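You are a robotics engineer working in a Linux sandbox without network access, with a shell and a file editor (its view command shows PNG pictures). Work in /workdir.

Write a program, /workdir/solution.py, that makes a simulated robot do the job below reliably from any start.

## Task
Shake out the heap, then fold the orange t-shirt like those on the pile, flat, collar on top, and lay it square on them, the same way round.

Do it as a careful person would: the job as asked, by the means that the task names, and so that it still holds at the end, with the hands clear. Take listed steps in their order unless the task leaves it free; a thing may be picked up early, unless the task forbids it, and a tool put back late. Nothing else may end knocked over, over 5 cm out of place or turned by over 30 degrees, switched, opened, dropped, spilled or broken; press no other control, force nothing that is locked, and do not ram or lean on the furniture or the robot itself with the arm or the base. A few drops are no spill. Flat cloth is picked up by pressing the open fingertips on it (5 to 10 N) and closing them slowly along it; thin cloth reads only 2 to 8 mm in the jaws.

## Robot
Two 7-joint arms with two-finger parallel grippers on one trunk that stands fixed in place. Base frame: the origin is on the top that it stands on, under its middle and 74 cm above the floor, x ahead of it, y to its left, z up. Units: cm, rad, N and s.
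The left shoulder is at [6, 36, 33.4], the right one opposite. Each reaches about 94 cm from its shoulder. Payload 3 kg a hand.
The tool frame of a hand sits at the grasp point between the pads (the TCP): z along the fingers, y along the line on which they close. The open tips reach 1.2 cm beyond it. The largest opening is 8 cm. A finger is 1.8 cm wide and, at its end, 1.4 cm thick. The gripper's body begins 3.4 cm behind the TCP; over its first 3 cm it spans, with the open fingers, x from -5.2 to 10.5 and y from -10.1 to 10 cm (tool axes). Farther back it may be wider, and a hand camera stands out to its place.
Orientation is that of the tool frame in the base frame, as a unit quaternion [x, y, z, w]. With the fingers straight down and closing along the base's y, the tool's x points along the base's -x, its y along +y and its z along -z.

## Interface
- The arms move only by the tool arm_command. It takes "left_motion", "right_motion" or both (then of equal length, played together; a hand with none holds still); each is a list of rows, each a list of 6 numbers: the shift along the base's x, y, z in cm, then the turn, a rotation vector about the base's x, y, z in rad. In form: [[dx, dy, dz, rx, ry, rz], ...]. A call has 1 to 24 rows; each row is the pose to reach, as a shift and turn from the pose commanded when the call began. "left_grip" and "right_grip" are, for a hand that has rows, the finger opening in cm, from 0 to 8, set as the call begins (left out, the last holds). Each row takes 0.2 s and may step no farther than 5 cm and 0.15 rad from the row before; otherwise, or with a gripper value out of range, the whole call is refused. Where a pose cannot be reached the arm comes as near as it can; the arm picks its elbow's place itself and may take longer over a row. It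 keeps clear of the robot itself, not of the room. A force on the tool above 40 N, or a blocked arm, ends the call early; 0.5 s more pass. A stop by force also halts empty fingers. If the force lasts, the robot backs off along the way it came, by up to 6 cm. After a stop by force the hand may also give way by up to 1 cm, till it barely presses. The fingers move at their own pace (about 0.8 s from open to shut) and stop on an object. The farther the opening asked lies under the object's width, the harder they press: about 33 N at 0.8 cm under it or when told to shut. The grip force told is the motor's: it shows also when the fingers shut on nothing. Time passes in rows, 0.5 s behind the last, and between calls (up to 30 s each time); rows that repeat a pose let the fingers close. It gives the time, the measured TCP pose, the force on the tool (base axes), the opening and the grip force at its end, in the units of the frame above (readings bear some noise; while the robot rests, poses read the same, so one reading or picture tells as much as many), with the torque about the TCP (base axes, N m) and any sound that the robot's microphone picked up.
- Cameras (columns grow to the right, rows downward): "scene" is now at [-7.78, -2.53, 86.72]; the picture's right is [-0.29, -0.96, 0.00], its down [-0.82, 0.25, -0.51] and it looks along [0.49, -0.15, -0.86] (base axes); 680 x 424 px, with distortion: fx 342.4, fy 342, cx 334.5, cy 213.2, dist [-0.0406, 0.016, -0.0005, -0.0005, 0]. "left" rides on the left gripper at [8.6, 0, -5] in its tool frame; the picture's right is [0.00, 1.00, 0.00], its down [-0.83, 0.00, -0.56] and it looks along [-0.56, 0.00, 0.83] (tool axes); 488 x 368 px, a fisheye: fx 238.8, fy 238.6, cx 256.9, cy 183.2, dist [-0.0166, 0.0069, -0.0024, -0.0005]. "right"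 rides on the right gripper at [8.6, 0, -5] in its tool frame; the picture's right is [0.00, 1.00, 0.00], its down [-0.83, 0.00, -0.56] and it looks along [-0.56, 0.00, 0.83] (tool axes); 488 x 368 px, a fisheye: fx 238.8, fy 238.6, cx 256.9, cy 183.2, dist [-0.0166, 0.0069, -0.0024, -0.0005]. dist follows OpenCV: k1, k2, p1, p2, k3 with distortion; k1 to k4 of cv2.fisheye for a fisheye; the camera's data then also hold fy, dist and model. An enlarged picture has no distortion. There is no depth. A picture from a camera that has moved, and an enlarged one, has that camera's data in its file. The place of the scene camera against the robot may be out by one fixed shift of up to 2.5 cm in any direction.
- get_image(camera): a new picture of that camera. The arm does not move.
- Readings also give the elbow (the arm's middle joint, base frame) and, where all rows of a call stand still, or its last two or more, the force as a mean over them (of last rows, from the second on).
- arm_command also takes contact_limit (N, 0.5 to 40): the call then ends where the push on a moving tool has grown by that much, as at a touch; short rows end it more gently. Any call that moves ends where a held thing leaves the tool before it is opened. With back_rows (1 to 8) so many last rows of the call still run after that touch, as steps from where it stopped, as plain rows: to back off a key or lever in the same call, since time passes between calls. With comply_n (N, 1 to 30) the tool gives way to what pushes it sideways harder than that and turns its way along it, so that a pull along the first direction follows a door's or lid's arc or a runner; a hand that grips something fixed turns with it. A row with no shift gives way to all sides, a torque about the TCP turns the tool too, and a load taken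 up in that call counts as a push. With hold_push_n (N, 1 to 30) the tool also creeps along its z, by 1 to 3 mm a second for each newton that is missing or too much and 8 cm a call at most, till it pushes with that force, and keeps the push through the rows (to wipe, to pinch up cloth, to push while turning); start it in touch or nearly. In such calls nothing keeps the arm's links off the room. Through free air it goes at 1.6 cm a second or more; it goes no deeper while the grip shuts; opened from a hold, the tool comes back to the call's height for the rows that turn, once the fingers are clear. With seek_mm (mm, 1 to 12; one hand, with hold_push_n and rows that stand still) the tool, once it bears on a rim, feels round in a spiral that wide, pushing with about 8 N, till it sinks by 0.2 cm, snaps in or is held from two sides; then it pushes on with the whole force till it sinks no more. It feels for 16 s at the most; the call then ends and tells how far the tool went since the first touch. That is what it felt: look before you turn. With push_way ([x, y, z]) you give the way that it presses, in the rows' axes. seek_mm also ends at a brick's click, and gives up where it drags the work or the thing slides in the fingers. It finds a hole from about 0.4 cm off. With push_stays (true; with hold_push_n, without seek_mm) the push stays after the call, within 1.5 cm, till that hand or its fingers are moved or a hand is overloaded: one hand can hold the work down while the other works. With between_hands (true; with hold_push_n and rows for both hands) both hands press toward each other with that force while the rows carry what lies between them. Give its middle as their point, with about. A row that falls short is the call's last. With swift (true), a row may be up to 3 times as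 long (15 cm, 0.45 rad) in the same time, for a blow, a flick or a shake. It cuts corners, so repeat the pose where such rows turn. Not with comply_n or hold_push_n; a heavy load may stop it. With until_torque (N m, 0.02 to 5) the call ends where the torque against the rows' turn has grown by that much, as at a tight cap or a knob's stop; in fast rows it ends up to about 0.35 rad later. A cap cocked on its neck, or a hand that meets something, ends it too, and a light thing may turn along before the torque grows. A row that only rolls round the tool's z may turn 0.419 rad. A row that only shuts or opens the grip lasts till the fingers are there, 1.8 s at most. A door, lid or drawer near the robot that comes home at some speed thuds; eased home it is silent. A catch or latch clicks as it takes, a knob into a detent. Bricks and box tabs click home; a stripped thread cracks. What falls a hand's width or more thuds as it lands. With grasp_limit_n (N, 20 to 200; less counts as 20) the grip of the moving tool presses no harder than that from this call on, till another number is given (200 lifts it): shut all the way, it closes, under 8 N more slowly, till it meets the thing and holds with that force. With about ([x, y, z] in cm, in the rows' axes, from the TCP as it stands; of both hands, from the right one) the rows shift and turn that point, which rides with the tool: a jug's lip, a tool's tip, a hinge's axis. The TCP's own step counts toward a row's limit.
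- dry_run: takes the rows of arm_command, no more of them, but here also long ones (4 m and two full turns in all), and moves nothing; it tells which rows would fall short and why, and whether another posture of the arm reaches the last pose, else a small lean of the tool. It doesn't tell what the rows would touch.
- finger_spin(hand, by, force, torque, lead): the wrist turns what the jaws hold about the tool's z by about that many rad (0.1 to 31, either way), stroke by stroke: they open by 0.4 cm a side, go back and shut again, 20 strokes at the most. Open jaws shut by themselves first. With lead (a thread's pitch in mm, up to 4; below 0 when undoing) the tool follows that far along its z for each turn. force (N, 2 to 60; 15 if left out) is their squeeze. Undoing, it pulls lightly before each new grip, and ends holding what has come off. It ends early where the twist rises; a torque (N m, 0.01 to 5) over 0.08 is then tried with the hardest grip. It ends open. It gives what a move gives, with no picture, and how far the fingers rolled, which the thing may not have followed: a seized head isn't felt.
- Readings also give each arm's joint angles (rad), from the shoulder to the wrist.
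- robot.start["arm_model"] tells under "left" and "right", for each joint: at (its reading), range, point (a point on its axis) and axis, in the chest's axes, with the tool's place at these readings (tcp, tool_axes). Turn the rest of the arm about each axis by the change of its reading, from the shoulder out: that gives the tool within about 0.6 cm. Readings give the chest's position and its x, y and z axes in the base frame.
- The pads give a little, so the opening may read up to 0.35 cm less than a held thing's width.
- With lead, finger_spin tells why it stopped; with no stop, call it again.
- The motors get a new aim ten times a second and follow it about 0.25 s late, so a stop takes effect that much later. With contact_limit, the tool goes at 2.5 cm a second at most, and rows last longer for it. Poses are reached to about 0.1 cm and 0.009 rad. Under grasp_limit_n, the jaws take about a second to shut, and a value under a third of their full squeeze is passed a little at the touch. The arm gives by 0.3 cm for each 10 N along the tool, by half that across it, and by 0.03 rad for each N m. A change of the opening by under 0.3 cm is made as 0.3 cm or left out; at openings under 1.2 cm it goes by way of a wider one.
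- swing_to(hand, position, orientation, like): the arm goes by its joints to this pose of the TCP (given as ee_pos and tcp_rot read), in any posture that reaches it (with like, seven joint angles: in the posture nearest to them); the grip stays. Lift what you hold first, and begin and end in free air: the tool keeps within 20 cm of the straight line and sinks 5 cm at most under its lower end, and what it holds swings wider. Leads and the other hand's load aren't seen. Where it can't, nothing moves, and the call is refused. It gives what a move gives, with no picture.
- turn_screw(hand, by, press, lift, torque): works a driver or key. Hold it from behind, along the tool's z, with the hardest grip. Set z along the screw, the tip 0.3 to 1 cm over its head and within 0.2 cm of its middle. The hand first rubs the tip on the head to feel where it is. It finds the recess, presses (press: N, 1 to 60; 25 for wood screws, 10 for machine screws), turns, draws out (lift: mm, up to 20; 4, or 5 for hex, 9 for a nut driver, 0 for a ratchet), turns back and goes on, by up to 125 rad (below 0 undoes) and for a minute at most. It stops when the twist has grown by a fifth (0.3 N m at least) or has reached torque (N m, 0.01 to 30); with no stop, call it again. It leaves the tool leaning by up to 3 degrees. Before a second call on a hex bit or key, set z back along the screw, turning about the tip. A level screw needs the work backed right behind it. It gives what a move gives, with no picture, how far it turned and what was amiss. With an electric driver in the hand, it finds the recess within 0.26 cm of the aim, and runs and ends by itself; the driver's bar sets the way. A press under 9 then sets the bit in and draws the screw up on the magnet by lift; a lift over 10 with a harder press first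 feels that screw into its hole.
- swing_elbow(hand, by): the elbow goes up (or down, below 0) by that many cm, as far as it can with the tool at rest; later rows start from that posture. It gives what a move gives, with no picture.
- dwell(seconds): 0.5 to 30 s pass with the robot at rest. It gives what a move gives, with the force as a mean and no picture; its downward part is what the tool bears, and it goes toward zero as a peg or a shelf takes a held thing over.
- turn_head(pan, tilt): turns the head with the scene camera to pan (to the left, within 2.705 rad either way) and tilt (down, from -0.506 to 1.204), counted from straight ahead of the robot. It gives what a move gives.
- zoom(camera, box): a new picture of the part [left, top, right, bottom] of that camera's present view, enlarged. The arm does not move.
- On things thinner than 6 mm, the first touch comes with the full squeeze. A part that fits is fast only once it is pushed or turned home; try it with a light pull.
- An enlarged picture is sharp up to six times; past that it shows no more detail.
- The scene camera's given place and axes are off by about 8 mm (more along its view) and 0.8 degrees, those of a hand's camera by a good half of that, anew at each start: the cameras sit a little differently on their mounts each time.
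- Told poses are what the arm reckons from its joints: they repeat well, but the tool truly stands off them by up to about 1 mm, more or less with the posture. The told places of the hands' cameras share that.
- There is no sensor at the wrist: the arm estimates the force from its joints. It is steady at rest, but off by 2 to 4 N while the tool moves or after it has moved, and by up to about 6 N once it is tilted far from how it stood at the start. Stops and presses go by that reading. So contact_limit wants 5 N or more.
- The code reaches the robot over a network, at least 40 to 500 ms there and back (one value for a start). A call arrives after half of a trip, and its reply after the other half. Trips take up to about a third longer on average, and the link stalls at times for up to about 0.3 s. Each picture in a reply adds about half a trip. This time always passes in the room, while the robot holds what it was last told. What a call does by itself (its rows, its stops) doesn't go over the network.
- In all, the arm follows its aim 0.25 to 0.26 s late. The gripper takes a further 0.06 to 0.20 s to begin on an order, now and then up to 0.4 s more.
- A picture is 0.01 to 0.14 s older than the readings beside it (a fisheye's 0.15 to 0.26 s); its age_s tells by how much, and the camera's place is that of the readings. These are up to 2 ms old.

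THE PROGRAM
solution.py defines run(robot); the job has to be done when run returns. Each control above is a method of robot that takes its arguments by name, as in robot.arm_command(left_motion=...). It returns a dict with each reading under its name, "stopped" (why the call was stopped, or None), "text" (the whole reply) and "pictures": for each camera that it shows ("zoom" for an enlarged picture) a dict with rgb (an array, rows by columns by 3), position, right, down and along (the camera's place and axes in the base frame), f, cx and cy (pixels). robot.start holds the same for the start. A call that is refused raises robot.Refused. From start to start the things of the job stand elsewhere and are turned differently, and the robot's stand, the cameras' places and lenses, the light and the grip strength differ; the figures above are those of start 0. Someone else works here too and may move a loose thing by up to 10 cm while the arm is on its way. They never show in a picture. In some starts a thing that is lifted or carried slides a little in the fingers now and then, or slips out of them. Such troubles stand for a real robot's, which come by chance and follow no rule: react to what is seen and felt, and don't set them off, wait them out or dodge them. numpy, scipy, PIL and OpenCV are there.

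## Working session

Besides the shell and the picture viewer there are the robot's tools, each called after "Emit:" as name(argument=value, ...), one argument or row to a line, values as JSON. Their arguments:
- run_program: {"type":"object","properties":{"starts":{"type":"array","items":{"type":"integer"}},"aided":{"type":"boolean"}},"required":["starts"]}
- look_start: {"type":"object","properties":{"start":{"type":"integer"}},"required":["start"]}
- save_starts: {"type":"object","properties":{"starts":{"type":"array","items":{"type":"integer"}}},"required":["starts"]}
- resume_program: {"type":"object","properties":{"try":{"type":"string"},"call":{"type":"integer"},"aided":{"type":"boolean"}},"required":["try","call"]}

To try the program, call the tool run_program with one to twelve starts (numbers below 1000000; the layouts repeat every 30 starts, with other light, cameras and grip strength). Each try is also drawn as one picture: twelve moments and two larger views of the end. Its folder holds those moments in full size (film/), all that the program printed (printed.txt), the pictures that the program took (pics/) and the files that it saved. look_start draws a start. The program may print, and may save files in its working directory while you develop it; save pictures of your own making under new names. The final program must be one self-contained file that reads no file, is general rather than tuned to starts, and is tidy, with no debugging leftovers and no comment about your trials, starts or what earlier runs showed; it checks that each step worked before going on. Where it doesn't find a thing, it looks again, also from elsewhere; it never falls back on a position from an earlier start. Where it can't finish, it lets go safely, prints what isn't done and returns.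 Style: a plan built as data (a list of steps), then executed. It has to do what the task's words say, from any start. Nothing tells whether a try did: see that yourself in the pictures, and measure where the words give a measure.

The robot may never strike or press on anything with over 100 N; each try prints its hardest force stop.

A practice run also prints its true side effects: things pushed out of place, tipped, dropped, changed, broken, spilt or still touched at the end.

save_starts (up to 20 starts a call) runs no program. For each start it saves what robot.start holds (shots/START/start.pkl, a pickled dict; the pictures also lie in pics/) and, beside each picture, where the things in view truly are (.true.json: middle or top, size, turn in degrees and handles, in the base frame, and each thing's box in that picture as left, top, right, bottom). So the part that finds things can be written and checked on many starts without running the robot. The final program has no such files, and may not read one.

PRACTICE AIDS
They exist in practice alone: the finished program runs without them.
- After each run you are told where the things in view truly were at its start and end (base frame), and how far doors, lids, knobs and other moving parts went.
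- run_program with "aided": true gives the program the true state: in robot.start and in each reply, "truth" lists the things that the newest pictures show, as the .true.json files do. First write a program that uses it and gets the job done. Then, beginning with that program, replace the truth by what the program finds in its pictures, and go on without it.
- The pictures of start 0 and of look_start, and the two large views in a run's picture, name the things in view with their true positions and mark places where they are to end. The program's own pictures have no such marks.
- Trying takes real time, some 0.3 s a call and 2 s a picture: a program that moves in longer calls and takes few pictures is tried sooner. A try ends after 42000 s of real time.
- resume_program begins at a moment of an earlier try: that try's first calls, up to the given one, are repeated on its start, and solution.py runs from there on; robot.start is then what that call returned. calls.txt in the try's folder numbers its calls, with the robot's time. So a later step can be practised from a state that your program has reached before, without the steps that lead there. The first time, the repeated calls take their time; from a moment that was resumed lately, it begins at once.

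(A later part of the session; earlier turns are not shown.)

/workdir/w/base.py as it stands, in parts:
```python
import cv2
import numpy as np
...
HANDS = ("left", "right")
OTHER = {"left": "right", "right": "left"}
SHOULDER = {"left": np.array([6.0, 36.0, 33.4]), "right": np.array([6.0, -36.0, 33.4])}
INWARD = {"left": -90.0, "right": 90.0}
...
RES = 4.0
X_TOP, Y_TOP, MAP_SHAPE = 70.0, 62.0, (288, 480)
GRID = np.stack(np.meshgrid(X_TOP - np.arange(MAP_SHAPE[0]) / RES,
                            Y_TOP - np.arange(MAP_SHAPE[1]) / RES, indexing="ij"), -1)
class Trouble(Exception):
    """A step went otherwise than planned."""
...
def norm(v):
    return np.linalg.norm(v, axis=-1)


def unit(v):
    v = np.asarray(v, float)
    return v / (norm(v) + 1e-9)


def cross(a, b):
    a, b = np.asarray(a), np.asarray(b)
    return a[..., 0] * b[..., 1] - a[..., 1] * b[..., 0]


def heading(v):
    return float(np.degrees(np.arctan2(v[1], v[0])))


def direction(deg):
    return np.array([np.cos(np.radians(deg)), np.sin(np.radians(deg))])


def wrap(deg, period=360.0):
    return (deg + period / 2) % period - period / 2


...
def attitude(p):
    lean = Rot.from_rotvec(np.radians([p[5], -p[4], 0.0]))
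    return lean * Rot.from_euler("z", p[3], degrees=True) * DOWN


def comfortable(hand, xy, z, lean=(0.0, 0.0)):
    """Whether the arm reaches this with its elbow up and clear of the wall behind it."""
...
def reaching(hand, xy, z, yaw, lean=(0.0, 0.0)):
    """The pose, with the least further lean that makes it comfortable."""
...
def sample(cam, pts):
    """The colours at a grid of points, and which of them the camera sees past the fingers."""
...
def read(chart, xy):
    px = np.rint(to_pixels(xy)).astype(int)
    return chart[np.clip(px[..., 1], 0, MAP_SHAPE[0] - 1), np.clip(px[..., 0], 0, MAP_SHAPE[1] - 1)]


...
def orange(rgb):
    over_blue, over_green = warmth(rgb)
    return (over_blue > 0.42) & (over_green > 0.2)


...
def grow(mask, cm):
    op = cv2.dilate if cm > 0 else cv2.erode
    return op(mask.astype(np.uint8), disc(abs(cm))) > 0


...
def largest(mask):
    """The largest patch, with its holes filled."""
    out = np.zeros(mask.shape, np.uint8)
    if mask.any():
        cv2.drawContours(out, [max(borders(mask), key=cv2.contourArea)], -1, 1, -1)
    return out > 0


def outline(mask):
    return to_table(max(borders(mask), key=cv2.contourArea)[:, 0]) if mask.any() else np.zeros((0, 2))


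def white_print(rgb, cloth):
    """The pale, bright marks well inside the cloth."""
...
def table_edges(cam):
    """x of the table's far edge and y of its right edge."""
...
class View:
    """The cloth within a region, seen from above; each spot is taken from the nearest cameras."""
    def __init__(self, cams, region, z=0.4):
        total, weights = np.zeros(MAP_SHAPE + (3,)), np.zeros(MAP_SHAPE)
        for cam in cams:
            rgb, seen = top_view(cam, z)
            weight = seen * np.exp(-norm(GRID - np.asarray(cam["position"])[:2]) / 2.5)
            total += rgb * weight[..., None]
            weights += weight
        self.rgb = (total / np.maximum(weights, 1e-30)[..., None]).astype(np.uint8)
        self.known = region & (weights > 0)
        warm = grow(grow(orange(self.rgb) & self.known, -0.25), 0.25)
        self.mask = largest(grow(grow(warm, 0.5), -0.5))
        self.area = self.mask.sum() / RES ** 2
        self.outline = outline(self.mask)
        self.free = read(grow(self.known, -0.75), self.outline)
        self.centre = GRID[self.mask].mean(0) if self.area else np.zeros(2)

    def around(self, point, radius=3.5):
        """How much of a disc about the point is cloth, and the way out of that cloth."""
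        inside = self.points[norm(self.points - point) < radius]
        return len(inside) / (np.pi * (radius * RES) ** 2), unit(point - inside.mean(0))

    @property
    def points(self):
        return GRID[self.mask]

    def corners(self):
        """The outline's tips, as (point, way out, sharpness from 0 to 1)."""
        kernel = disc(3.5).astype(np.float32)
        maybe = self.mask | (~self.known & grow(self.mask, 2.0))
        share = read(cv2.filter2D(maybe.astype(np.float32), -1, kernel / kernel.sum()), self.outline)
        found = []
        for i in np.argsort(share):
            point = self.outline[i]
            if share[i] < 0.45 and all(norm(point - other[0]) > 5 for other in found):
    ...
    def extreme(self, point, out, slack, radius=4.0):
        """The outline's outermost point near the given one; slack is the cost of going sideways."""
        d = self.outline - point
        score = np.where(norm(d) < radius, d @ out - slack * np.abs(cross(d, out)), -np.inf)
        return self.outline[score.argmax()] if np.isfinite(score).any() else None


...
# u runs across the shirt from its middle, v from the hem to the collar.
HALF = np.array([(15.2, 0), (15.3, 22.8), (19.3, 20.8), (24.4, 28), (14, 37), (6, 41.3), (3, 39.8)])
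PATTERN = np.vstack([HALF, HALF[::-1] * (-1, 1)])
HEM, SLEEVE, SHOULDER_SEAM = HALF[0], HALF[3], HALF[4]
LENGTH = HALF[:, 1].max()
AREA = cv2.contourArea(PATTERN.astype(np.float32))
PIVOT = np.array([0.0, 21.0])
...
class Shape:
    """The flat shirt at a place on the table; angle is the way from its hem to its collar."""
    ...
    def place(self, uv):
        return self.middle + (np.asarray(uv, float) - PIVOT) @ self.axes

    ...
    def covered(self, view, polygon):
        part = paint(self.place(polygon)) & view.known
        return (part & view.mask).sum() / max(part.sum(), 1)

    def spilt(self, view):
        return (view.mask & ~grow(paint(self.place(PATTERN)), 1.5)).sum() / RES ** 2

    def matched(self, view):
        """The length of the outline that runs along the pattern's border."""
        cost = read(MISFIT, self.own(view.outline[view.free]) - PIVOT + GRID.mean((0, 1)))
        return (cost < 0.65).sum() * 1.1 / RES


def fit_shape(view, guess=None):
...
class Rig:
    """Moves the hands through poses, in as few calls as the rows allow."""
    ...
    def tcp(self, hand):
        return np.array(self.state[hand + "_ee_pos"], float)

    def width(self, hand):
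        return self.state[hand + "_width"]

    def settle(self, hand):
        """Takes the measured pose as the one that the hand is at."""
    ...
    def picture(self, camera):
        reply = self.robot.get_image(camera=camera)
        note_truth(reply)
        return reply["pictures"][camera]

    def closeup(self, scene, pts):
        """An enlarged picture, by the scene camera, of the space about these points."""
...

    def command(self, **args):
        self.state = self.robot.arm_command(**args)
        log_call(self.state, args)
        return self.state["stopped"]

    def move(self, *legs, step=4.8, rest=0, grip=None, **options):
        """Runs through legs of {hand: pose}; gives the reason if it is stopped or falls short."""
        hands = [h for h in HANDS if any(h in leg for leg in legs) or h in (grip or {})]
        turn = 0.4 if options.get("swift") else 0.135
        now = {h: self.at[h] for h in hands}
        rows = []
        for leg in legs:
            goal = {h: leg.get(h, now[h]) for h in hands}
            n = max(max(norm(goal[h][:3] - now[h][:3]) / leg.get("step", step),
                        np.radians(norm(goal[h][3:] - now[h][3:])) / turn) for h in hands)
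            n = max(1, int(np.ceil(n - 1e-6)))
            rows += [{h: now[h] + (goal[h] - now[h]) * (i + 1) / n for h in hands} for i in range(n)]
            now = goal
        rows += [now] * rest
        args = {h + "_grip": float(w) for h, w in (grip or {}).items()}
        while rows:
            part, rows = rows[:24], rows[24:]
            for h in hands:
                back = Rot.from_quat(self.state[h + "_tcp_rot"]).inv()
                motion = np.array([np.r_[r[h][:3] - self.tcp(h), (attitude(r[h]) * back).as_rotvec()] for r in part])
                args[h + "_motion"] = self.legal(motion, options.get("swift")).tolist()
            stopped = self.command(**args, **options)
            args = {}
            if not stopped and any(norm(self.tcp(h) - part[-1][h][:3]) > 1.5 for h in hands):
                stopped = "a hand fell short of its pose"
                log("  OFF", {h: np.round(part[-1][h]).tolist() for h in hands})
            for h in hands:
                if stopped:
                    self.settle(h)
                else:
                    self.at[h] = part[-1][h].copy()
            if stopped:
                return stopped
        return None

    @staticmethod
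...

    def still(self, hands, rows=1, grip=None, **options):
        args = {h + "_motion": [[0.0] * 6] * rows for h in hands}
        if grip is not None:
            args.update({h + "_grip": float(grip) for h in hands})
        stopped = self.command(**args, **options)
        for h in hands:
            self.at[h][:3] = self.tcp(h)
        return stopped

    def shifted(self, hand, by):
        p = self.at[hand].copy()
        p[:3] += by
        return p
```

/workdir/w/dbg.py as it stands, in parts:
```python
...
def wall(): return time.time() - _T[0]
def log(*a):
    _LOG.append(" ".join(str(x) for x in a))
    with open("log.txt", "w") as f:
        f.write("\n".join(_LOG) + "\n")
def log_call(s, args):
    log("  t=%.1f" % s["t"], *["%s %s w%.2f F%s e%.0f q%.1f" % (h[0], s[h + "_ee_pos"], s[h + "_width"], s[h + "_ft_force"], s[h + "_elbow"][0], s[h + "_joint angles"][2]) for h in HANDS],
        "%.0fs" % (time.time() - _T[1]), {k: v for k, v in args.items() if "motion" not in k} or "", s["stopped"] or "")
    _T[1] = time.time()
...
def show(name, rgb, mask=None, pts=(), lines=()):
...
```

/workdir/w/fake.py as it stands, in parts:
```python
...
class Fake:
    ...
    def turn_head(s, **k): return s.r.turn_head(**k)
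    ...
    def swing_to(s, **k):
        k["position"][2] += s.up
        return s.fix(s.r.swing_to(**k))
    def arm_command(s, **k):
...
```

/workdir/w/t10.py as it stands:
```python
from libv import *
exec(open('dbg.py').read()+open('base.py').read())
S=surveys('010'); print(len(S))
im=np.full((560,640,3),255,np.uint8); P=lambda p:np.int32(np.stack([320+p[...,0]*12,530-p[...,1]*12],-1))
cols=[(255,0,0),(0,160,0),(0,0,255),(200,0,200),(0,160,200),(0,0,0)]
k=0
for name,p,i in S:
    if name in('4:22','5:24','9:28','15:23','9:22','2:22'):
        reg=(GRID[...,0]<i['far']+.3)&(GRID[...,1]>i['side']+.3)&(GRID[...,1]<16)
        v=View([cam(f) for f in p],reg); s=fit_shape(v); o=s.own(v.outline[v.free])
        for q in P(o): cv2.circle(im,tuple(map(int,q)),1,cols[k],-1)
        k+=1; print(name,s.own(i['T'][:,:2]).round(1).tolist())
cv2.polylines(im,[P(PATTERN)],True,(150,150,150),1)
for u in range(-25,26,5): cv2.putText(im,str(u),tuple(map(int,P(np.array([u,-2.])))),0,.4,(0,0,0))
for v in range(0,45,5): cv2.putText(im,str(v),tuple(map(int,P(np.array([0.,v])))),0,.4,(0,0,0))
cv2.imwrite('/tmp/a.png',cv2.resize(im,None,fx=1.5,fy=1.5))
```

```bash
cd /workdir/w; cp base.py base_b2.py; cp job.py job_b2.py
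python3 - <<'E'
s=open('base.py').read()
s=s.replace('''        self.area = self.mask.sum() / RES ** 2
        self.outline = outline(self.mask)
        self.free = read(grow(self.known, -0.75), self.outline)
        self.centre = GRID[self.mask].mean(0) if self.area else np.zeros(2)
''','''        self.points = GRID[self.mask]
        self.area = len(self.points) / RES ** 2
        self.outline = outline(self.mask)
        self.free = read(grow(self.known, -0.75), self.outline)
        self.centre = self.points.mean(0) if self.area else np.zeros(2)
        self.marks = GRID[white_print(self.rgb, self.mask)]
''')
s=s.replace('''    @property
    def points(self):
        return GRID[self.mask]

''','''    def differs(self, other, point, radius=7.0):
        """The share of the cloth about the point that only one of the two views shows."""
        both = self.known & other.known & (norm(GRID - point) < radius)
        return ((self.mask ^ other.mask) & both).sum() / max(((self.mask | other.mask) & both).sum(), 1)

''')
s=s.replace('''HALF = np.array([(15.2, 0), (15.3, 22.8), (19.3, 20.8), (24.4, 28), (14, 37), (6, 41.3), (3, 39.8)])''',
'''HALF = np.array([(15.3, 0), (15.4, 24), (19.4, 23.6), (24.8, 32), (15, 38.3), (5.7, 42.6), (3, 41.6)])''')
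s=s.replace('''LENGTH = HALF[:, 1].max()
''','')
a=s.index('    def command(self, **args):'); b=s.index('    def still(self')
s=s[:a]+'''    def command(self, **args):
        self.state = self.robot.arm_command(**args)
        log_call(self.state, args)
        return self.state["stopped"]

    def rows(self, legs, hands, step, turn):
        """Cuts legs of {hand: pose} into rows of at most `step` cm and `turn` rad."""
        now, rows = {h: self.at[h] for h in hands}, []
        for leg in legs:
            goal = {h: leg.get(h, now[h]) for h in hands}
            n = max(max(norm(goal[h][:3] - now[h][:3]) / step,
                        np.radians(norm(goal[h][3:] - now[h][3:])) / turn) for h in hands)
            n = max(1, int(np.ceil(n - 1e-6)))
            rows += [{h: now[h] + (goal[h] - now[h]) * (i + 1) / n for h in hands} for i in range(n)]
            now = goal
        return rows

    def motion(self, hand, rows):
        back = Rot.from_quat(self.state[hand + "_tcp_rot"]).inv()
        return np.array([np.r_[r[hand][:3] - self.tcp(hand), (attitude(r[hand]) * back).as_rotvec()] for r in rows])

    def feasible(self, *legs):
        """Whether the arms, by the robot's own reckoning, can run through these legs."""
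        hands = [h for h in HANDS if any(h in leg for leg in legs)]
        step = 6.0
        while len(rows := self.rows(legs, hands, step, step / 20)) > 24:
            step *= 1.25
        text = self.robot.dry_run(**{h + "_motion": self.motion(h, rows).tolist() for h in hands})["text"]
        log("  DRY", len(rows), text[:330].replace("\\n", " | "))
        return "fall short" not in text

    def move(self, *legs, step=4.8, rest=0, grip=None, **options):
        """Runs through legs of {hand: pose}; gives the reason if it is stopped or falls short."""
        hands = [h for h in HANDS if any(h in leg for leg in legs) or h in (grip or {})]
        scale = 3 if options.get("swift") else 1
        rows = self.rows(legs, hands, step, 0.13 * scale)
        rows += rows[-1:] * rest
        args = {h + "_grip": float(w) for h, w in (grip or {}).items()}
        detours = 0
        while rows:
            motion = {h: self.motion(h, rows[:24]) for h in hands}
            wide = np.any([norm(m[:, 3:]) > 2.2 for m in motion.values()], axis=0)
            n = max(wide.argmax(), 1) if wide.any() else len(wide)
            args.update({h + "_motion": self.legal(m[:n], scale).tolist() for h, m in motion.items()})
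            stopped, args = self.command(**args, **options), {}
            off = [max(norm(self.tcp(h) - row[h][:3]) for h in hands) for row in rows[:n]]
            if not stopped and off[-1] < 1.5:
                self.at.update({h: rows[n - 1][h].copy() for h in hands})
                rows = rows[n:]
                continue
            for h in hands:
                self.settle(h)
            log("  OFF", {h: np.round(rows[n - 1][h]).tolist() for h in hands}, self.state["text"][:300].replace("\\n", " | ")) if not options.get("contact_limit") else None
            rows, detours = rows[int(np.argmin(off)) + 1:], detours + 1
            if stopped or not rows or detours > 2:
                return stopped or "a hand fell short of its pose"
            rows = self.rows(rows[min(2, len(rows) - 1):], hands, step + 0.01, 0.131 * scale)
        return None

    @staticmethod
    def legal(motion, scale):
        last = np.zeros(6)
        for row in motion:
            for part, limit in ((slice(0, 3), 4.98 * scale), (slice(3, 6), 0.149 * scale)):
                d = row[part] - last[part]
                row[part] = last[part] + d * min(1.0, limit / (norm(d) + 1e-9))
            last = row
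        return motion

'''+s[b:]
open('base.py','w').write(s)
E
python3 --version
cat > job.py <<'E'
# ---------------------------------------------------------------- grips

BITE = 1.3
GAP = 13.4
YAWS = {"left": (-155, 25), "right": (-25, 155)}


class Grip:
    """A pinch that lies `depth` inside the outline's point `tip`; `out` is the way out of the cloth."""

    def __init__(self, tip, out, depth=2.2, slack=0.3, pads=None, opening=4.0):
        self.tip, self.out, self.depth, self.slack = tip, unit(out), depth, slack
        self.pads, self.opening = pads, opening
        self.yaw, self.lean, self.tilt, self.thick = 0.0, 0.0, 0.0, 0.0

    @property
    def xy(self):
        return self.tip - self.depth * self.out

    def taken_by(self, hand, yaw, lean=0.0):
        """This grip with a yaw and the comfortable lean nearest to the given one, or None."""
        grip = copy.copy(self)
        for grip.lean in sorted(range(-26, 20, 2), key=lambda a: abs(a - lean)):
            grip.yaw = yaw
            if comfortable(hand, grip.xy, 1.5, grip.lean * direction(yaw)):
                return grip
        return None

    def pose(self, height):
        """The hand's pose with the fingertips that high over the cloth."""
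        z = 1.5 + self.thick + 0.8 * abs(np.sin(np.radians(self.lean))) + height
        return pose(self.xy, z, self.yaw, self.lean * direction(self.yaw) - self.tilt * self.out)

    def fingers(self):
        return self.xy + np.outer((1, -1), direction(self.yaw + 90)) * (self.opening / 2 + 0.7)

    def caught(self):
        """The spot of the cloth that comes to lie at the shut fingertips."""
        closing = direction(self.yaw + 90)
        return self.xy - 0.4 * self.opening * closing * np.sign(closing @ self.out)


def arms_apart(left, right):
    """How far the two arms keep from each other, seen from above, with their hands at these places."""
    t = np.linspace(0, 1, 25)[:, None]
    a = SHOULDER["left"][:2] * (1 - t) + left * t
    b = SHOULDER["right"][:2] * (1 - t) + right * t
    return norm(a[:, None] - b).min()


def line_angle(left, right):
    return -90 + wrap(heading(right - left) + 90)


def as_pair(left, right):
    """The two grips as the hands would take them, or None if they can't."""
    angle = line_angle(left.xy, right.xy)
    if abs(angle + 90) > 105 or arms_apart(left.xy, right.xy) < 13:
        return None
    pair = {}
    for hand, grip, turn in (("left", left, 0), ("right", right, 180)):
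        yaw = angle + turn + (0 if grip.pads is None else wrap(grip.pads - angle, 180))
        pair[hand] = grip.taken_by(hand, float(np.clip(yaw, *YAWS[hand])))
    return pair if all(pair.values()) else None


def wide(middle, z, angle, span):
    """Both hands `span` apart, the right one toward `angle` from the left, their cameras outward."""
    half = direction(angle) * span / 2
    return {"left": reaching("left", middle - half, z, angle), "right": reaching("right", middle + half, z, angle + 180)}


def tight(middle, z, angle, lean=(0.0, 0.0), apart=10.0, span=GAP):
    """Both hands close together, their wrists leaning apart and both giving way as far as one must."""
    way = direction(angle)
    poses = {"left": pose(middle - way * span / 2, z, angle, lean + apart * way),
             "right": pose(middle + way * span / 2, z, angle + 180, lean - apart * way)}
    more = max((reaching(h, p[:2], z, p[3], p[4:]) - p for h, p in poses.items()), key=norm)
    return {h: p + more for h, p in poses.items()}


def arc(rope, turn, lands):
    """Distance past the crease and height of a hand that has turned a flap of this length over by `turn`."""
    past = -rope * np.cos(np.radians(turn)) + (1.1 if turn == 180 else 0.8 if turn > 90 else 0)
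    return past, max(1.5 + (lands - 1.5) * min(turn / 90, 1), 1.4 + 0.85 * rope * np.sin(np.radians(turn)))


class Box:
    """The rectangle about a folded shirt; `way` is its axis nearest to the given way."""

    def __init__(self, view, way):
        along = np.roll(view.outline, 12, 0) - view.outline
        angle = np.degrees(np.angle(np.exp(4j * np.arctan2(along[:, 1], along[:, 0])).sum())) / 4
        self.angle = heading(way) + wrap(angle - heading(way), 90)
        self.across, self.way = axes = np.array([direction(self.angle - 90), direction(self.angle)])
        own = view.points @ axes.T
        low, high = np.percentile(own, [4, 96], axis=0)
        self.middle = (low + high) / 2 @ axes
        self.width, self.length = size = (high - low) / 0.92
        self.fill = view.area / size.prod()
        self.jut = (np.abs(own - (low + high) / 2) - size / 2).max()
        self.corners = self.middle + np.array([(1, 1), (1, -1), (-1, -1), (-1, 1)]) * size / 2 @ axes


class Pile(Box):
    """The top of the pile from two pictures; `way` runs from its collar to its fold."""

    def __init__(self, cams):
        self.region = (GRID[..., 1] > 8) & (GRID[..., 0] > 12) & (GRID[..., 0] < 56)
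        patch = grow(View(cams[:1], self.region, 4.0).mask, -2.5)
        if patch.sum() < 60 * RES ** 2:
            raise Trouble("the pile is not in sight")
        heights = np.arange(1.0, 16.0, 0.25)
        spots = GRID[patch][None]

        def detail(cam, z):
            blue = sample(cam, np.dstack([spots, np.full(spots.shape[:2], z)]))[0][0, :, 2].astype(float)
            return (blue - blue.mean()) / (blue.std() + 1e-9)

        self.z = heights[np.argmax([(detail(cams[0], z) * detail(cams[1], z)).mean() for z in heights])]
        self.view = view = View(cams, self.region, self.z - 0.5)
        way = np.linalg.eigh(np.cov(view.points.T))[1][:, 1]
        toward_fold = view.marks.mean(0) - view.centre if len(view.marks) else np.array([1.0, 0.0])
        super().__init__(view, way * np.sign(way @ toward_fold))
        log("pile", self.middle.round(1), self.z, "%.1f x %.1f way %.0f print %.1f fill %.2f jut %.1f" % (self.width, self.length, self.angle, len(view.marks) / RES ** 2, self.fill, self.jut))
        show("pile", view.rgb, view.mask, [], [self.corners])


# ---------------------------------------------------------------- the job

SURVEY = {"left": pose((35, 2), 42, -90), "right": pose((36, -30), 42, 90)}
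ASIDE = {"left": pose((42, 30), 30, -90), "right": pose((42, -55), 30, 90)}
HANG = np.array([44.0, -13.0])


class Job:
    def __init__(self, robot):
        self.robot, self.rig = robot, Rig(robot)
        self.holding = set()
        self.view = None
        self.laid = None
        self.held_line = None
        self.failed = []

    # ---- small moves

    def go(self, *legs, **options):
        stopped = self.rig.move(*legs, **options)
        self.check_hold()
        if stopped:
            raise Trouble(stopped)

    def check_hold(self):
        lost = {h for h in self.holding if self.rig.width(h) < 0.08}
        self.holding -= lost
        if lost:
            raise Trouble("the cloth slipped from the fingers")

    def let_go(self, sweeps, opening=4.0):
        """Opens the fingers, and gives the legs that draw them off along their sweeps and up."""
        rig = self.rig
        self.holding.clear()
        rig.still(HANDS, 1, grip=opening)
        swept = {h: rig.shifted(h, np.r_[sweeps[h], 0.3]) for h in HANDS}
        return [{h: reaching(h, p[:2], p[2] + rise, p[3], p[4:]) for h, p in swept.items()} for rise in (0, 9)]

    def recover(self):
        """Puts down over the table whatever is still held, and frees the hands."""
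        rig = self.rig
        if self.holding:
            hand = sorted(self.holding)[0]
            other = OTHER[hand]
            rig.move({hand: reaching(hand, rig.at[hand][:2], 48, rig.at[hand][3], rig.at[hand][4:]),
                      other: reaching(other, rig.at[other][:2], 44, rig.at[other][3], rig.at[other][4:])}, grip={other: 5})
            rig.move({hand: reaching(hand, (42, -24 if hand == "left" else -2), 48, INWARD[hand]), other: ASIDE[other]},
                     {hand: reaching(hand, (38, -2 if hand == "left" else -24), 6, INWARD[hand])})
            self.holding.clear()
            self.laid = self.held_line = None
        rig.still(HANDS, 1, grip=5)
        rig.move({h: reaching(h, rig.at[h][:2], max(rig.at[h][2], 16), rig.at[h][3], rig.at[h][4:]) for h in HANDS})
        self.view = None

    def to_survey(self, *before):
        rig = self.rig
        stopped = rig.move(*before, SURVEY)
        if stopped:
            for h in HANDS:
                rig.move({h: reaching(h, rig.at[h][:2], max(rig.at[h][2], 25), rig.at[h][3])})
            stopped = rig.move(SURVEY)
        for h in self.posture:
            if rig.at[h][2] > 20 and (stopped or abs(rig.state[h + "_joint angles"][2] - self.posture[h][2]) > 0.6):
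                log("SWING", h)
                try:
                    rig.state = self.robot.swing_to(hand=h, position=SURVEY[h][:3].tolist(), like=self.posture[h],
                                                    orientation=attitude(SURVEY[h]).as_quat().tolist())
                    rig.at[h] = SURVEY[h].copy()
                except self.robot.Refused:
                    rig.settle(h)

    def survey(self, *before, z=0.4):
        self.to_survey(*before)
        self.view = View([self.rig.picture(h) for h in HANDS], self.region, z)
        if self.view.area < 60:
            raise Trouble("the shirt is not in sight")
        return self.view

    def on_table(self, xy, margin=2.2):
        return xy[0] < self.far - margin and xy[1] > self.side + margin

    def hover(self, grips):
        return {h: reaching(h, g.xy, 14 + g.thick, g.yaw, g.lean * direction(g.yaw)) for h, g in grips.items()}

    def aim(self, hand, grip, flat):
        """Corrects a grip by a close picture, so that it lies on the table with a finger on the cloth."""
        close = View([self.rig.picture(hand)], self.region, 0.4 + grip.thick)
        tip = close.extreme(grip.tip, grip.out, grip.slack, 3.5)
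        show("close", close.rgb, close.mask, [grip.tip] + ([] if tip is None else [tip]))
        log("  aim", hand, None if tip is None else (tip - grip.tip).round(1), "%.2f" % close.differs(self.view, grip.tip))
        if tip is None or (flat and close.differs(self.view, grip.tip) > 0.45):
            raise Trouble("the cloth is no longer where it was")
        grip.tip = tip if grip.slack < 1 else grip.tip + grip.out * ((tip - grip.tip) @ grip.out)
        while not (self.on_table(grip.xy) and read(close.mask | ~close.known, grip.fingers()).any()):
            grip.depth += 0.25
            if grip.depth > 8:
                raise Trouble("a grip lies off the table")

    def pinch(self, grips, *before, flat=True):
        """Looks closely at each grip's place, presses the open fingers on it and shuts them."""
        rig = self.rig
        todo = dict(grips)
        for _ in range(3):
            self.go(*before, self.hover(todo), grip={h: g.opening for h, g in todo.items()})
            for h, g in todo.items():
                self.aim(h, g, flat)
            self.go(*({h: g.pose(height) for h, g in todo.items()} for height in (3.5, 1.1, 0.3)))
            rig.still(todo, 3 + int(3 * max(g.thick for g in todo.values())), hold_push_n=7)
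            rig.still(todo, 1, grip=0, hold_push_n=7)
            self.holding |= {h for h in todo if rig.width(h) > 0.1}
            log("PINCH", {h: (g.xy.round(1).tolist(), round(float(g.depth), 1), round(g.yaw), g.lean, rig.width(h)) for h, g in todo.items()})
            todo, before, flat = {h: g for h, g in todo.items() if h not in self.holding}, (), False
            if not todo:
                return
            for g in todo.values():
                g.depth += 0.5
        raise Trouble("the fingers did not catch the cloth")

    # ---- finding things

    def find_pile(self, *before):
        cams = []
        for x in (36, 50):
            self.go(*before, {"left": pose((x, 25), 40, -90, (0, 20))})
            cams.append(self.rig.picture("left"))
            before = ()
        return Pile(cams)

    def look_around(self):
        self.posture = {}
        self.to_survey()
        self.posture = {h: list(self.rig.state[h + "_joint angles"]) for h in HANDS}
        self.robot.turn_head(pan=-0.1, tilt=0.85)
        self.scene = self.rig.picture("scene")
        self.far, self.side = table_edges(self.rig.picture("right"))
        self.pile = self.find_pile()
        self.pile_side = self.pile.view.outline[:, 1].min()
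        self.left_end = float(np.clip(self.pile_side - 7.5, 7, 14))
        table = (GRID[..., 0] < self.far + 0.3) & (GRID[..., 0] > 10) & (GRID[..., 1] > self.side + 0.3)
        self.region = table & (GRID[..., 1] < 24) & ~grow(self.pile.view.mask, 3.0)
        log("table %.1f %.1f left_end %.1f" % (self.far, self.side, self.left_end))

    # ---- shaking out

    def single_grip(self, view, hands, merit):
        """The best of the outline's tips that one of these hands can pinch, the pads along the tip."""
        tips = view.corners() + [(p, view.around(p)[1], 0.0) for p in view.outline[::12]]
        for point, out, _ in sorted(tips, key=lambda tip: -merit(*tip)):
            for hand in hands:
                yaw = INWARD[hand] + np.clip(wrap(heading(out) - INWARD[hand], 180), -75, 75)
                grip = Grip(point, out, 1.9).taken_by(hand, yaw)
                if grip and self.on_table(point, 1) and not self.has_failed([grip]):
                    return hand, grip
        raise Trouble("no tip of the cloth is in reach")

    def has_failed(self, grips):
        return any(len(spots) == len(grips) and norm(spots - [g.tip for g in grips]).max() < 4 for spots in self.failed)

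    def attempt(self, grips, *before, **options):
        """Pinches, and remembers the places for as long as that has not led anywhere."""
        self.failed.append(np.array([g.tip for g in grips.values()]))
        self.pinch(grips, *before, **options)

    def shake_out(self):
        """Shakes the shirt from one hand, trails its lowest tip on the table and takes that with the other."""
        rig, view = self.rig, self.view or self.survey()
        hand, grip = self.single_grip(view, ("right", "left"), lambda p, out, sharp: norm(p - view.centre) + 5 * sharp)
        other = OTHER[hand]
        show("heap", view.rgb, view.mask, [grip.xy])
        self.attempt({hand: grip}, {**self.hover({hand: grip}), other: ASIDE[other]}, flat=False)
        way = np.array([0.0, 1.0 if hand == "left" else -1.0])
        start = np.array([43.0, -29.0 if hand == "left" else 10.0])

        def along(cm, z):
            return {hand: reaching(hand, start + cm * way, z, INWARD[hand])}

        self.go({hand: rig.shifted(hand, (0, 0, 10))}, along(0, 56))
        self.go(*(along(0, z) for z in (42, 56, 42, 56)), step=14.5, swift=True)
        self.go(along(0, 49), along(27, 37), {**along(49, 17), other: pose(start + 9 * way, 30, INWARD[other])})
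        self.view = view = View([rig.picture(other)], self.region)
        if view.area < 20:
            raise Trouble("the trailing end is not in sight")
        _, grip = self.single_grip(view, [other], lambda p, out, sharp: -p @ way + 5 * sharp)
        show("trail", view.rgb, view.mask, [grip.xy])
        self.pinch({other: grip}, flat=False)
        self.lift()
        self.go(*(wide(HANG + (dx, 0), 46, -90, self.span) for dx in (0, 9, -5, 9, 0)), step=14.5, swift=True)
        self.lay(None)

    # ---- holding with both hands

    @staticmethod
    def raising(left, right):
        """The legs that raise the shirt from these two places till it hangs free."""
        angle, start = line_angle(left, right), (left + right)[:2] / 2
        return [wide(start + (HANG - start) * t, 14 + 32 * t, angle + (-90 - angle) * (0.25 + 0.75 * t) * min(1, abs(angle + 90) / 90 + t),
                     norm(right - left) if t else norm((right - left)[:2])) for t in (0, 0.33, 0.67, 1)]

    def lift(self):
        """Raises the shirt between the hands and draws its upper edge taut."""
        rig = self.rig
        span = norm(rig.tcp("right") - rig.tcp("left"))
        self.go(*self.raising(rig.tcp("left"), rig.tcp("right")))
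        rig.move(wide(HANG, 46, -90, min(span + 24, 56)), step=1.0, contact_limit=6)
        self.check_hold()
        self.span = norm(rig.tcp("right") - rig.tcp("left")) - 1.5
        log("TAUT %.1f" % self.span)

    def lowest_tip(self):
        """How far the hanging shirt reaches down, and how far left of the middle it does so."""
        z, y = np.meshgrid(np.arange(46, 0, -1 / RES), np.arange(32, -32, -1 / RES), indexing="ij")
        spots = np.dstack([np.full(z.shape, HANG[0]), HANG[1] + y, z])
        rgb, seen = sample(self.rig.closeup(self.scene, spots[::20, ::20]), spots)
        cloth = largest(grow(grow(orange(rgb) & seen & (y < self.pile_side - HANG[1] - 6), 0.5), -0.5))
        show("face", rgb, cloth)
        if not cloth.any():
            return 0.0, 0.0
        low = z[cloth].min()
        return 45 - low, y[cloth & (z < low + 4)].mean()

    def draw_in(self, ends, inward):
        """The legs that lower the shirt beyond the far edge and draw it in against `inward`, nearly to `ends`."""
        middle, span = (ends["left"] + ends["right"]) / 2, norm(ends["right"] - ends["left"])
        angle = line_angle(ends["left"], ends["right"])
        beyond = middle + inward * (self.far + 4 - min(p[0] for p in ends.values())) / inward[0]
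        return [wide(np.array([self.far + 7, beyond[1]]), 38, -90, span), wide(beyond, 7, angle, span),
                wide(middle + 14 * inward, 5, angle, span)], angle

    def lay(self, hem_hand, by_shoulder=False):
        """Lays the hanging shirt on the table: folded at the held edge if that is one of its sides."""
        depth, offset = self.lowest_tip()
        log("HANG depth %.1f offset %.1f" % (depth, offset), hem_hand, by_shoulder)
        self.failed = []
        if hem_hand is None and depth > 33 and self.span > 30:
            hem_hand = "left" if offset < 0 else "right"
        if hem_hand and 25 < self.span < 39:
            self.lay_by_side(hem_hand, by_shoulder)
        else:
            self.lay_flat()

    def lay_flat(self):
        span = min(self.span, 48)
        y = max(-14 - span / 2, self.side + 4)
        right = np.array([6 + np.sqrt(max(24.5 ** 2 - (y + 36) ** 2, 14 ** 2)), y])
        ends = {"right": right, "left": right - span * direction(-79)}
        legs, angle = self.draw_in(ends, direction(0))
        middle = (ends["left"] + ends["right"]) / 2
        self.go(*legs, wide(middle, 10, angle, span), wide(middle, 2.8, angle, span))
        self.held_line, self.laid = (ends["left"], ends["right"]), None
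        self.survey(*self.let_go({h: (0, 0) for h in HANDS}))

    # ---- folding

    def crease(self, v):
        """How far from the shirt's middle a side is folded, at this distance from the hem."""
        return self.pile.width / 2 - 1.2 + 0.025 * v

    def fold_side(self, shape, side, held, creases, turns, tilts):
        """The legs that turn a side over; `held` gives each hand's spot of the shirt, first and last."""
        inward = -side * shape.axes[0]
        legs = []
        for turn in turns:
            leg = {}
            for h, (first, last, lands) in held.items():
                u, v = first + (last - first) * np.clip(turn / 90 - 1, 0, 1)
                past, z = arc(u - creases[h], turn, lands)
                leg[h] = reaching(h, shape.place((side * (creases[h] - past), v)), z, self.rig.at[h][3],
                                  -inward * tilts[h] * turn / 180)
            legs.append(leg)
        return legs

    def lay_by_side(self, hem_hand, by_shoulder):
        """Draws the shirt, held by a hem corner and a sleeve, onto the table and folds that side over."""
        sleeve_hand = OTHER[hem_hand]
        if hem_hand == "right":
            shape, near, drag = Shape((self.far - 21.7, self.left_end - 20.8), 103.0), -1, direction(16)
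        else:
            shape, near, drag = Shape((self.far - 22.8, self.left_end - 21.0), -90.0), 1, direction(-8)
        hem = np.array([12.3, 1.4])
        sleeve = hem + (5.2, np.sqrt((self.span - 0.7) ** 2 - 5.2 ** 2))
        landing = sleeve if by_shoulder else np.array([np.clip(self.span - 14, 17.5, 21.5), min(sleeve[1], 33)])
        ends = {hem_hand: shape.place(hem * (near, 1)), sleeve_hand: shape.place(sleeve * (near, 1))}
        inward = -near * shape.axes[0]
        legs, angle = self.draw_in(ends, drag)
        yaw = {"left": angle, "right": angle + 180}
        self.go(*legs, {h: reaching(h, ends[h] + gain * inward, z, yaw[h])
                        for h, gain, z in ((hem_hand, 0.8, 4.5), (sleeve_hand, 4.6, 13.0))})
        held = {hem_hand: (hem, hem, 2.9), sleeve_hand: (sleeve, landing, 3.4)}
        creases = {h: self.crease(spot[1]) for h, (spot, _, _) in held.items()}
        self.go(*self.fold_side(shape, near, held, creases, (90, 130, 180), {h: 20 for h in HANDS}), step=3.0)
        self.laid, self.near, self.held_line = shape, near, (ends["left"], ends["right"])
        self.survey(*self.let_go({h: 3.5 * inward for h in HANDS}))

    def landmarks(self, view, shape, side):
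        """Grips at the hem corner, the upper sleeve edge and the sleeve tip of a side, each with its flaw."""
        def way(u, v):
            return np.array([u * side, v]) @ shape.axes

        found = {}
        for name, spot, out, radius in (("hem", HEM, way(1, -1), 6.0), ("sleeve", SLEEVE, way(1, 0.1), 9.0)):
            spot = shape.place(spot * (side, 1))
            tip = view.extreme(spot, unit(out), 0.3, radius)
            if tip is not None:
                step = way(BITE, -1.7) if name == "hem" else 2.2 * view.around(tip)[1]
                found[name] = Grip(tip, step, norm(step), pads=shape.angle if name == "hem" else None), norm(tip - spot)
        out = unit(way(0.65, 0.76))
        for u in (19.5, 18.5, 17.5, 16.5, 15.5):
            spot = shape.place((side * u, np.interp(u, (SHOULDER_SEAM[0], SLEEVE[0]), (SHOULDER_SEAM[1], SLEEVE[1]))))
            tip = view.extreme(spot, out, 3.0, 3.5)
            if tip is not None and self.on_table(tip, 1.4) and view.around(tip)[1] @ out > 0.85:
                found["shoulder"] = Grip(tip, out, BITE, 3.0, heading(out) + 90), norm(tip - spot) + (19.5 - u) / 2
                break
        return found

    def face_down(self, view):
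        return len(view.marks) < 0.15 * len(self.pile.view.marks)

    def pairs_by_shape(self, view, shape):
        """Pairs of grips on a shirt that lies mostly open, as (merit, pair, hem hand, by the shoulder)."""
        sides = {side: self.landmarks(view, shape, side) for side in (1, -1) if not (self.laid and side == self.near)}
        for marks in sides.values():
            for name, worth in (("shoulder", 11), ("sleeve", 9)):
                if name in marks and "hem" in marks:
                    (hem, flaw), (upper, other_flaw) = marks["hem"], marks[name]
                    for hem_hand, pair in (("left", as_pair(hem, upper)), ("right", as_pair(upper, hem))):
                        if pair:
                            left, right = pair["left"].xy, pair["right"].xy
                            keeps_face = cross(right - left, shape.middle - left) > 0
                            merit = worth - 0.6 * (flaw + other_flaw) + 1.5 * (keeps_face == self.face_down(view))
                            yield merit, pair, hem_hand, name == "shoulder"
        hems = [marks["hem"] for marks in sides.values() if "hem" in marks]
        if len(hems) == 2:
            grips = [Grip(g.tip, g.out, 2.4) for g, _ in hems]
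            for pair in filter(None, (as_pair(*grips), as_pair(*grips[::-1]))):
                yield 4.5 - 0.3 * (hems[0][1] + hems[1][1]), pair, None, False

    def pairs_by_tips(self, view):
        """Pairs of neighbouring tips of the outline, best where they lie far from the edge held last."""
        tips = [tip for tip in view.corners() if tip[0][0] < self.far + 0.5]
        for a, b in itertools.permutations(tips, 2):
            span = norm(a[0] - b[0])
            pair = as_pair(Grip(a[0], a[1]), Grip(b[0], b[1])) if 18 < span < 44 else None
            if pair:
                beside = cross(unit(b[0] - a[0]), view.points[::16] - a[0])
                cut_off = min((beside > 1).mean(), (beside < -1).mean())
                fresh = [0.0, 0.0]
                if self.held_line:
                    way = unit(self.held_line[1] - self.held_line[0])
                    fresh = [abs(cross(way, tip[0] - self.held_line[0])) for tip in (a, b)]
                yield a[2] + b[2] - 4 * cut_off + max(fresh) / 12 + min(fresh) / 30 - abs(span - 29) / 15, pair, None, False

    def choose_pair(self, view, shape):
        options = list(self.pairs_by_tips(view))
        if view.area > 0.5 * AREA and shape.matched(view) > 62:
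            options += self.pairs_by_shape(view, shape)
        options = [o for o in sorted(options, key=lambda o: -o[0]) if not self.has_failed(o[1].values())]
        log("options", [(round(float(o[0]), 1), o[2], o[3]) for o in options[:6]])
        for _, pair, hem_hand, by_shoulder in options[:6]:
            low = {h: g.pose(0) for h, g in pair.items()}
            if self.rig.feasible(self.hover(pair), low, *self.raising(low["left"][:3], low["right"][:3])[:2]):
                return pair, hem_hand, by_shoulder
        return None, None, False

    def near_edge(self, view, shape):
        """How far the folded side lies from the shirt's middle, at distances from the hem."""
        own = shape.own(view.points) * (self.near, 1)
        vs = np.arange(3.0, 39.0, 3.5)
        return vs, np.array([own[abs(own[:, 1] - v) < 1.5, 0].max(initial=0) for v in vs])

    def side_is_folded(self, view, shape):
        if not self.laid:
            return False
        vs, edge = self.near_edge(view, shape)
        far_half = np.vstack([(-5, 1), HALF[:-1] * 0.95 + (0, 1), (-5, 39)]) * (-self.near, 1)
        marks = self.landmarks(view, shape, -self.near)
        off = edge - self.crease(vs)
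        log("folded? face_down", self.face_down(view), "print %.1f cover %.2f off" % (len(view.marks) / RES ** 2, shape.covered(view, far_half)), off.round(1), {k: round(float(m[1]), 1) for k, m in marks.items()})
        return (self.face_down(view) and shape.covered(view, far_half) > 0.95 and np.abs(off).max() < 3.0
                and all(name in marks and marks[name][1] < 2.5 for name in ("hem", "shoulder")))

    def spread(self):
        """Takes the shirt up again and again till it lies open, face down, with its near side folded."""
        best = stalls = 0
        for _ in range(12):
            try:
                view = self.view or self.survey()
                self.shape = shape = fit_shape(view, self.laid)
                share = view.area / AREA
                log("ROUND t=%.0f area %.2f matched %.0f spilt %.0f angle %.0f middle" % (self.rig.state["t"], share, shape.matched(view), shape.spilt(view), shape.angle), shape.middle.round(1), "laid", self.laid and self.laid.middle.round(1))
                show("survey", view.rgb, view.mask, [c[0] for c in view.corners()], [shape.place(PATTERN)])
                if self.side_is_folded(view, shape):
                    return
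                if wall() > LIMIT: raise KeyboardInterrupt
                if self.laid and shape.matched(view) < 70:
                    self.laid, shape = None, fit_shape(view)
                stalls = 0 if share > min(best + 0.05, 0.68) else stalls + 1
                best = max(best, share)
                pair, hem_hand, by_shoulder = self.choose_pair(view, shape) if share > 0.26 and stalls < 2 else (None,) * 3
                if not pair:
                    best = stalls = 0
                    self.shake_out()
                    continue
                show("pair", view.rgb, view.mask, [g.xy for g in pair.values()])
                self.attempt(pair, flat=share > 0.6)
                self.lift()
                self.lay(hem_hand, by_shoulder)
            except Trouble as trouble:
                log("TROUBLE", trouble)
                self.recover()
        raise Trouble("the shirt would not lie open")

    def fold_far_side(self):
        view, shape, far = self.view, self.shape, -self.near
        marks = self.landmarks(view, shape, far)
        hem, shoulder = marks["hem"][0], marks["shoulder"][0]
        hem_hand = "left" if hem.tip[1] > shoulder.tip[1] else "right"
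        pair = as_pair(*((hem, shoulder) if hem_hand == "left" else (shoulder, hem)))
        if not pair:
            raise Trouble("the far side is out of reach")
        vs, edge = self.near_edge(view, shape)
        near_line = np.polyfit(vs, edge, 1)
        self.pinch(pair)
        outward, up = far * shape.axes[0], shape.axes[1]
        shift = 3.0 * outward
        if hem_hand == "left":
            shift = 7.0 * outward + up * np.clip(hem.tip[1] + 8.5 - self.pile_side, 0, 3)
        held, creases = {}, {}
        for h, g in pair.items():
            spot = shape.own(g.caught()) * (far, 1) + (0, -0.5 if h == hem_hand else 1.0)
            held[h] = spot, spot, 3.0 if h == hem_hand else 3.8
            creases[h] = 1.5 * self.crease(spot[1]) - 0.5 * np.polyval(near_line, spot[1])
        self.shape = shape = Shape(shape.middle + shift, shape.angle)
        log("FAR", held, creases)
        drawn = {h: reaching(h, shape.place(spot * (far, 1)), 2.3, pair[h].yaw) for h, (spot, _, _) in held.items()}
        tilts = {hem_hand: 20, OTHER[hem_hand]: 6}
        self.go(drawn, *self.fold_side(shape, far, held, creases, (45, 90, 130, 180), tilts), step=2.6)
        self.survey(*self.let_go({hem_hand: -3.5 * outward, OTHER[hem_hand]: 3.0 * up}), z=0.7)
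        self.measure("strip", up)

    def measure(self, name, way):
        self.box = box = Box(self.view, way)
        log("MEASURE", name, box.middle.round(1), "%.0f %.1f x %.1f fill %.2f jut %.1f" % (box.angle, box.width, box.length, box.fill, box.jut))
        show(name, self.view.rgb, self.view.mask, [], [box.corners])
        self.rig.closeup(self.scene, np.dstack([GRID, np.zeros(MAP_SHAPE)])[50:210:20, 170:430:20])

    def take_end(self, far_hand, thick, tilt, opening):
        """Pinches both corners of the end opposite the collar; gives the way from the left hand to the right."""
        box, view = self.box, self.view
        outward = box.across * np.sign(box.across[0])
        angle = line_angle(np.zeros(2), outward if far_hand == "right" else -outward)
        end = view.points[(view.points - box.middle) @ box.way < 5 - box.length / 2]
        middle = box.middle - box.way * box.length / 2 + outward * np.median((end - box.middle) @ outward)
        pair, lean = {}, 12
        for hand, side in ((OTHER[far_hand], -1), (far_hand, 1)):
            grip = Grip(middle + side * outward * GAP / 2, -box.way, BITE * opening / 4, 3.0, opening=opening)
            grip.thick, grip.tilt = thick, tilt
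            pair[hand] = grip.taken_by(hand, angle + (180 if hand == "right" else 0), lean)
            if not pair[hand]:
                raise Trouble("the end of the shirt is out of reach")
            lean = 24 - pair[hand].lean
        self.pinch(pair, tight(middle + 7 * outward, 26, angle, span=28))
        return angle

    def hands_middle(self):
        return (self.rig.at["left"][:2] + self.rig.at["right"][:2]) / 2

    def part_hands(self, angle, *before):
        """The legs that take the hands out of their tight pair."""
        middle = np.mean([p[:2] for p in before[-1].values()], axis=0)
        return [*before, tight(middle + 7 * direction(angle) * np.sign(direction(angle)[0]), 28, angle, span=28)]

    def fold_in_half(self):
        box = self.box
        angle = self.take_end("left", 0.25, 2.5, 4.0)
        start, up = self.hands_middle(), box.way
        crease = box.length - (self.pile.length - 1.2)
        rope = crease - (BITE + 1.6) - 0.8
        legs = []
        for turn in (30, 60, 90, 120, 150, 180):
            past, z = arc(rope, turn, 5.0)
            legs.append(tight(start + (rope + past) * up, z, angle, -up * 20 * turn / 180, span=GAP + 0.6))
        self.go(*legs, step=3.2)
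        self.survey(*self.part_hands(angle, *self.let_go({h: 3.5 * up for h in HANDS})), z=1.2)
        self.measure("packet", up)

    def lay_on_pile(self):
        rig, box = self.rig, self.box
        self.pile = pile = self.find_pile()
        rig.move(SURVEY)
        angle = self.take_end("left" if box.way[1] < 0 else "right", 0.8, 5.0, 4.5)
        start, up, rope, span = self.hands_middle(), box.way, box.length + 0.5, GAP + 0.6
        high, goal = pile.z + rope + 6, line_angle(np.zeros(2), direction(pile.angle - 90))
        self.go(tight(start + 2 * up, 7, angle, span=span), tight(start + 8 * up, 18, angle, span=span),
                tight(np.array([40, start[1] + 8 * up[1]]), high, angle, span=span), step=3.0)
        rig.picture("scene")
        self.go(tight(np.array([42.0, 4.0]), high, goal, span=span), step=3.0)
        rig.picture("scene")

        def over(s, z, lean):
            return tight(pile.middle + s * pile.way, pile.z + z, goal, -lean * pile.way, span=span)

        edge = pile.length / 2
        self.go(over(3, rope + 5, 35), step=3.5)
        for back, lean in ((0.5, 45), (0.5, 65), (2, 45), (2, 65), (3.5, 50), (3.5, 70), (5, 60), (7, 60)):
            legs = [over(back - edge, rope + 3.5, lean), over(back - edge, rope - 0.5, lean),
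                    over(max(back + 1, 4) - edge, rope - 2.5, lean), over(2, 11.5, 45), over(edge - 3, 5.5, 40), over(edge - 0.5, 3.4, 40)]
            if rig.feasible(*legs):
                break
        log("PLACE", back, lean)
        self.go(legs[0], step=3.0, rest=3)
        self.go(*legs[1:], step=2.2)
        legs = self.let_go({h: 3.0 * pile.way for h in HANDS}, 4.5)
        self.go(*legs, {"left": pose((46, 40), 30, -90, (0, 10)), "right": pose((46, 5), 32, 90)}, {"right": ASIDE["right"]})
        done = self.find_pile()
        log("DONE offset", ((done.middle - pile.middle) @ np.array([pile.across, pile.way]).T).round(1), "turn %.0f" % wrap(done.angle - pile.angle))
        self.go({"left": pose((45, 2), 40, -90)})
        self.robot.turn_head(pan=0.55, tilt=0.95)
        rig.closeup(rig.picture("scene"), np.array([[*(pile.middle + d), 4] for d in ((18, 18), (-18, -18), (18, -18), (-18, 18))]))


LIMIT = 6000


def run(robot):
    job = Job(robot)
    try:
        job.look_around()
        try:
            job.shake_out()
        except Trouble as trouble:
            log("TROUBLE", trouble)
            job.recover()
        for step in (job.spread, job.fold_far_side, job.fold_in_half, job.lay_on_pile):
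            log("STEP", step.__name__)
            step()
    except (Trouble, KeyboardInterrupt) as trouble:
        log("END", trouble)
        print(trouble)
    except Exception:
        log(traceback.format_exc())
        print(traceback.format_exc()[-200:])
    print("wall %.0f" % wall())
E
sed -i 's/^import cv2$/import copy\nimport itertools\n\nimport cv2/' base.py; head -8 base.py; cat t10.py
```

```text
Python 3.13.15
import copy
import itertools

import cv2
import numpy as np
from scipy.spatial.transform import Rotation as Rot

HANDS = ("left", "right")
from libv import *
exec(open('dbg.py').read()+open('base.py').read())
S=surveys('010'); print(len(S))
im=np.full((560,640,3),255,np.uint8); P=lambda p:np.int32(np.stack([320+p[...,0]*12,530-p[...,1]*12],-1))
cols=[(255,0,0),(0,160,0),(0,0,255),(200,0,200),(0,160,200),(0,0,0)]
k=0
for name,p,i in S:
    if name in('4:22','5:24','9:28','15:23','9:22','2:22'):
        reg=(GRID[...,0]<i['far']+.3)&(GRID[...,1]>i['side']+.3)&(GRID[...,1]<16)
        v=View([cam(f) for f in p],reg); s=fit_shape(v); o=s.own(v.outline[v.free])
        for q in P(o): cv2.circle(im,tuple(map(int,q)),1,cols[k],-1)
        k+=1; print(name,s.own(i['T'][:,:2]).round(1).tolist())
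cv2.polylines(im,[P(PATTERN)],True,(150,150,150),1)
for u in range(-25,26,5): cv2.putText(im,str(u),tuple(map(int,P(np.array([u,-2.])))),0,.4,(0,0,0))
for v in range(0,45,5): cv2.putText(im,str(v),tuple(map(int,P(np.array([0.,v])))),0,.4,(0,0,0))
cv2.imwrite('/tmp/a.png',cv2.resize(im,None,fx=1.5,fy=1.5))
```

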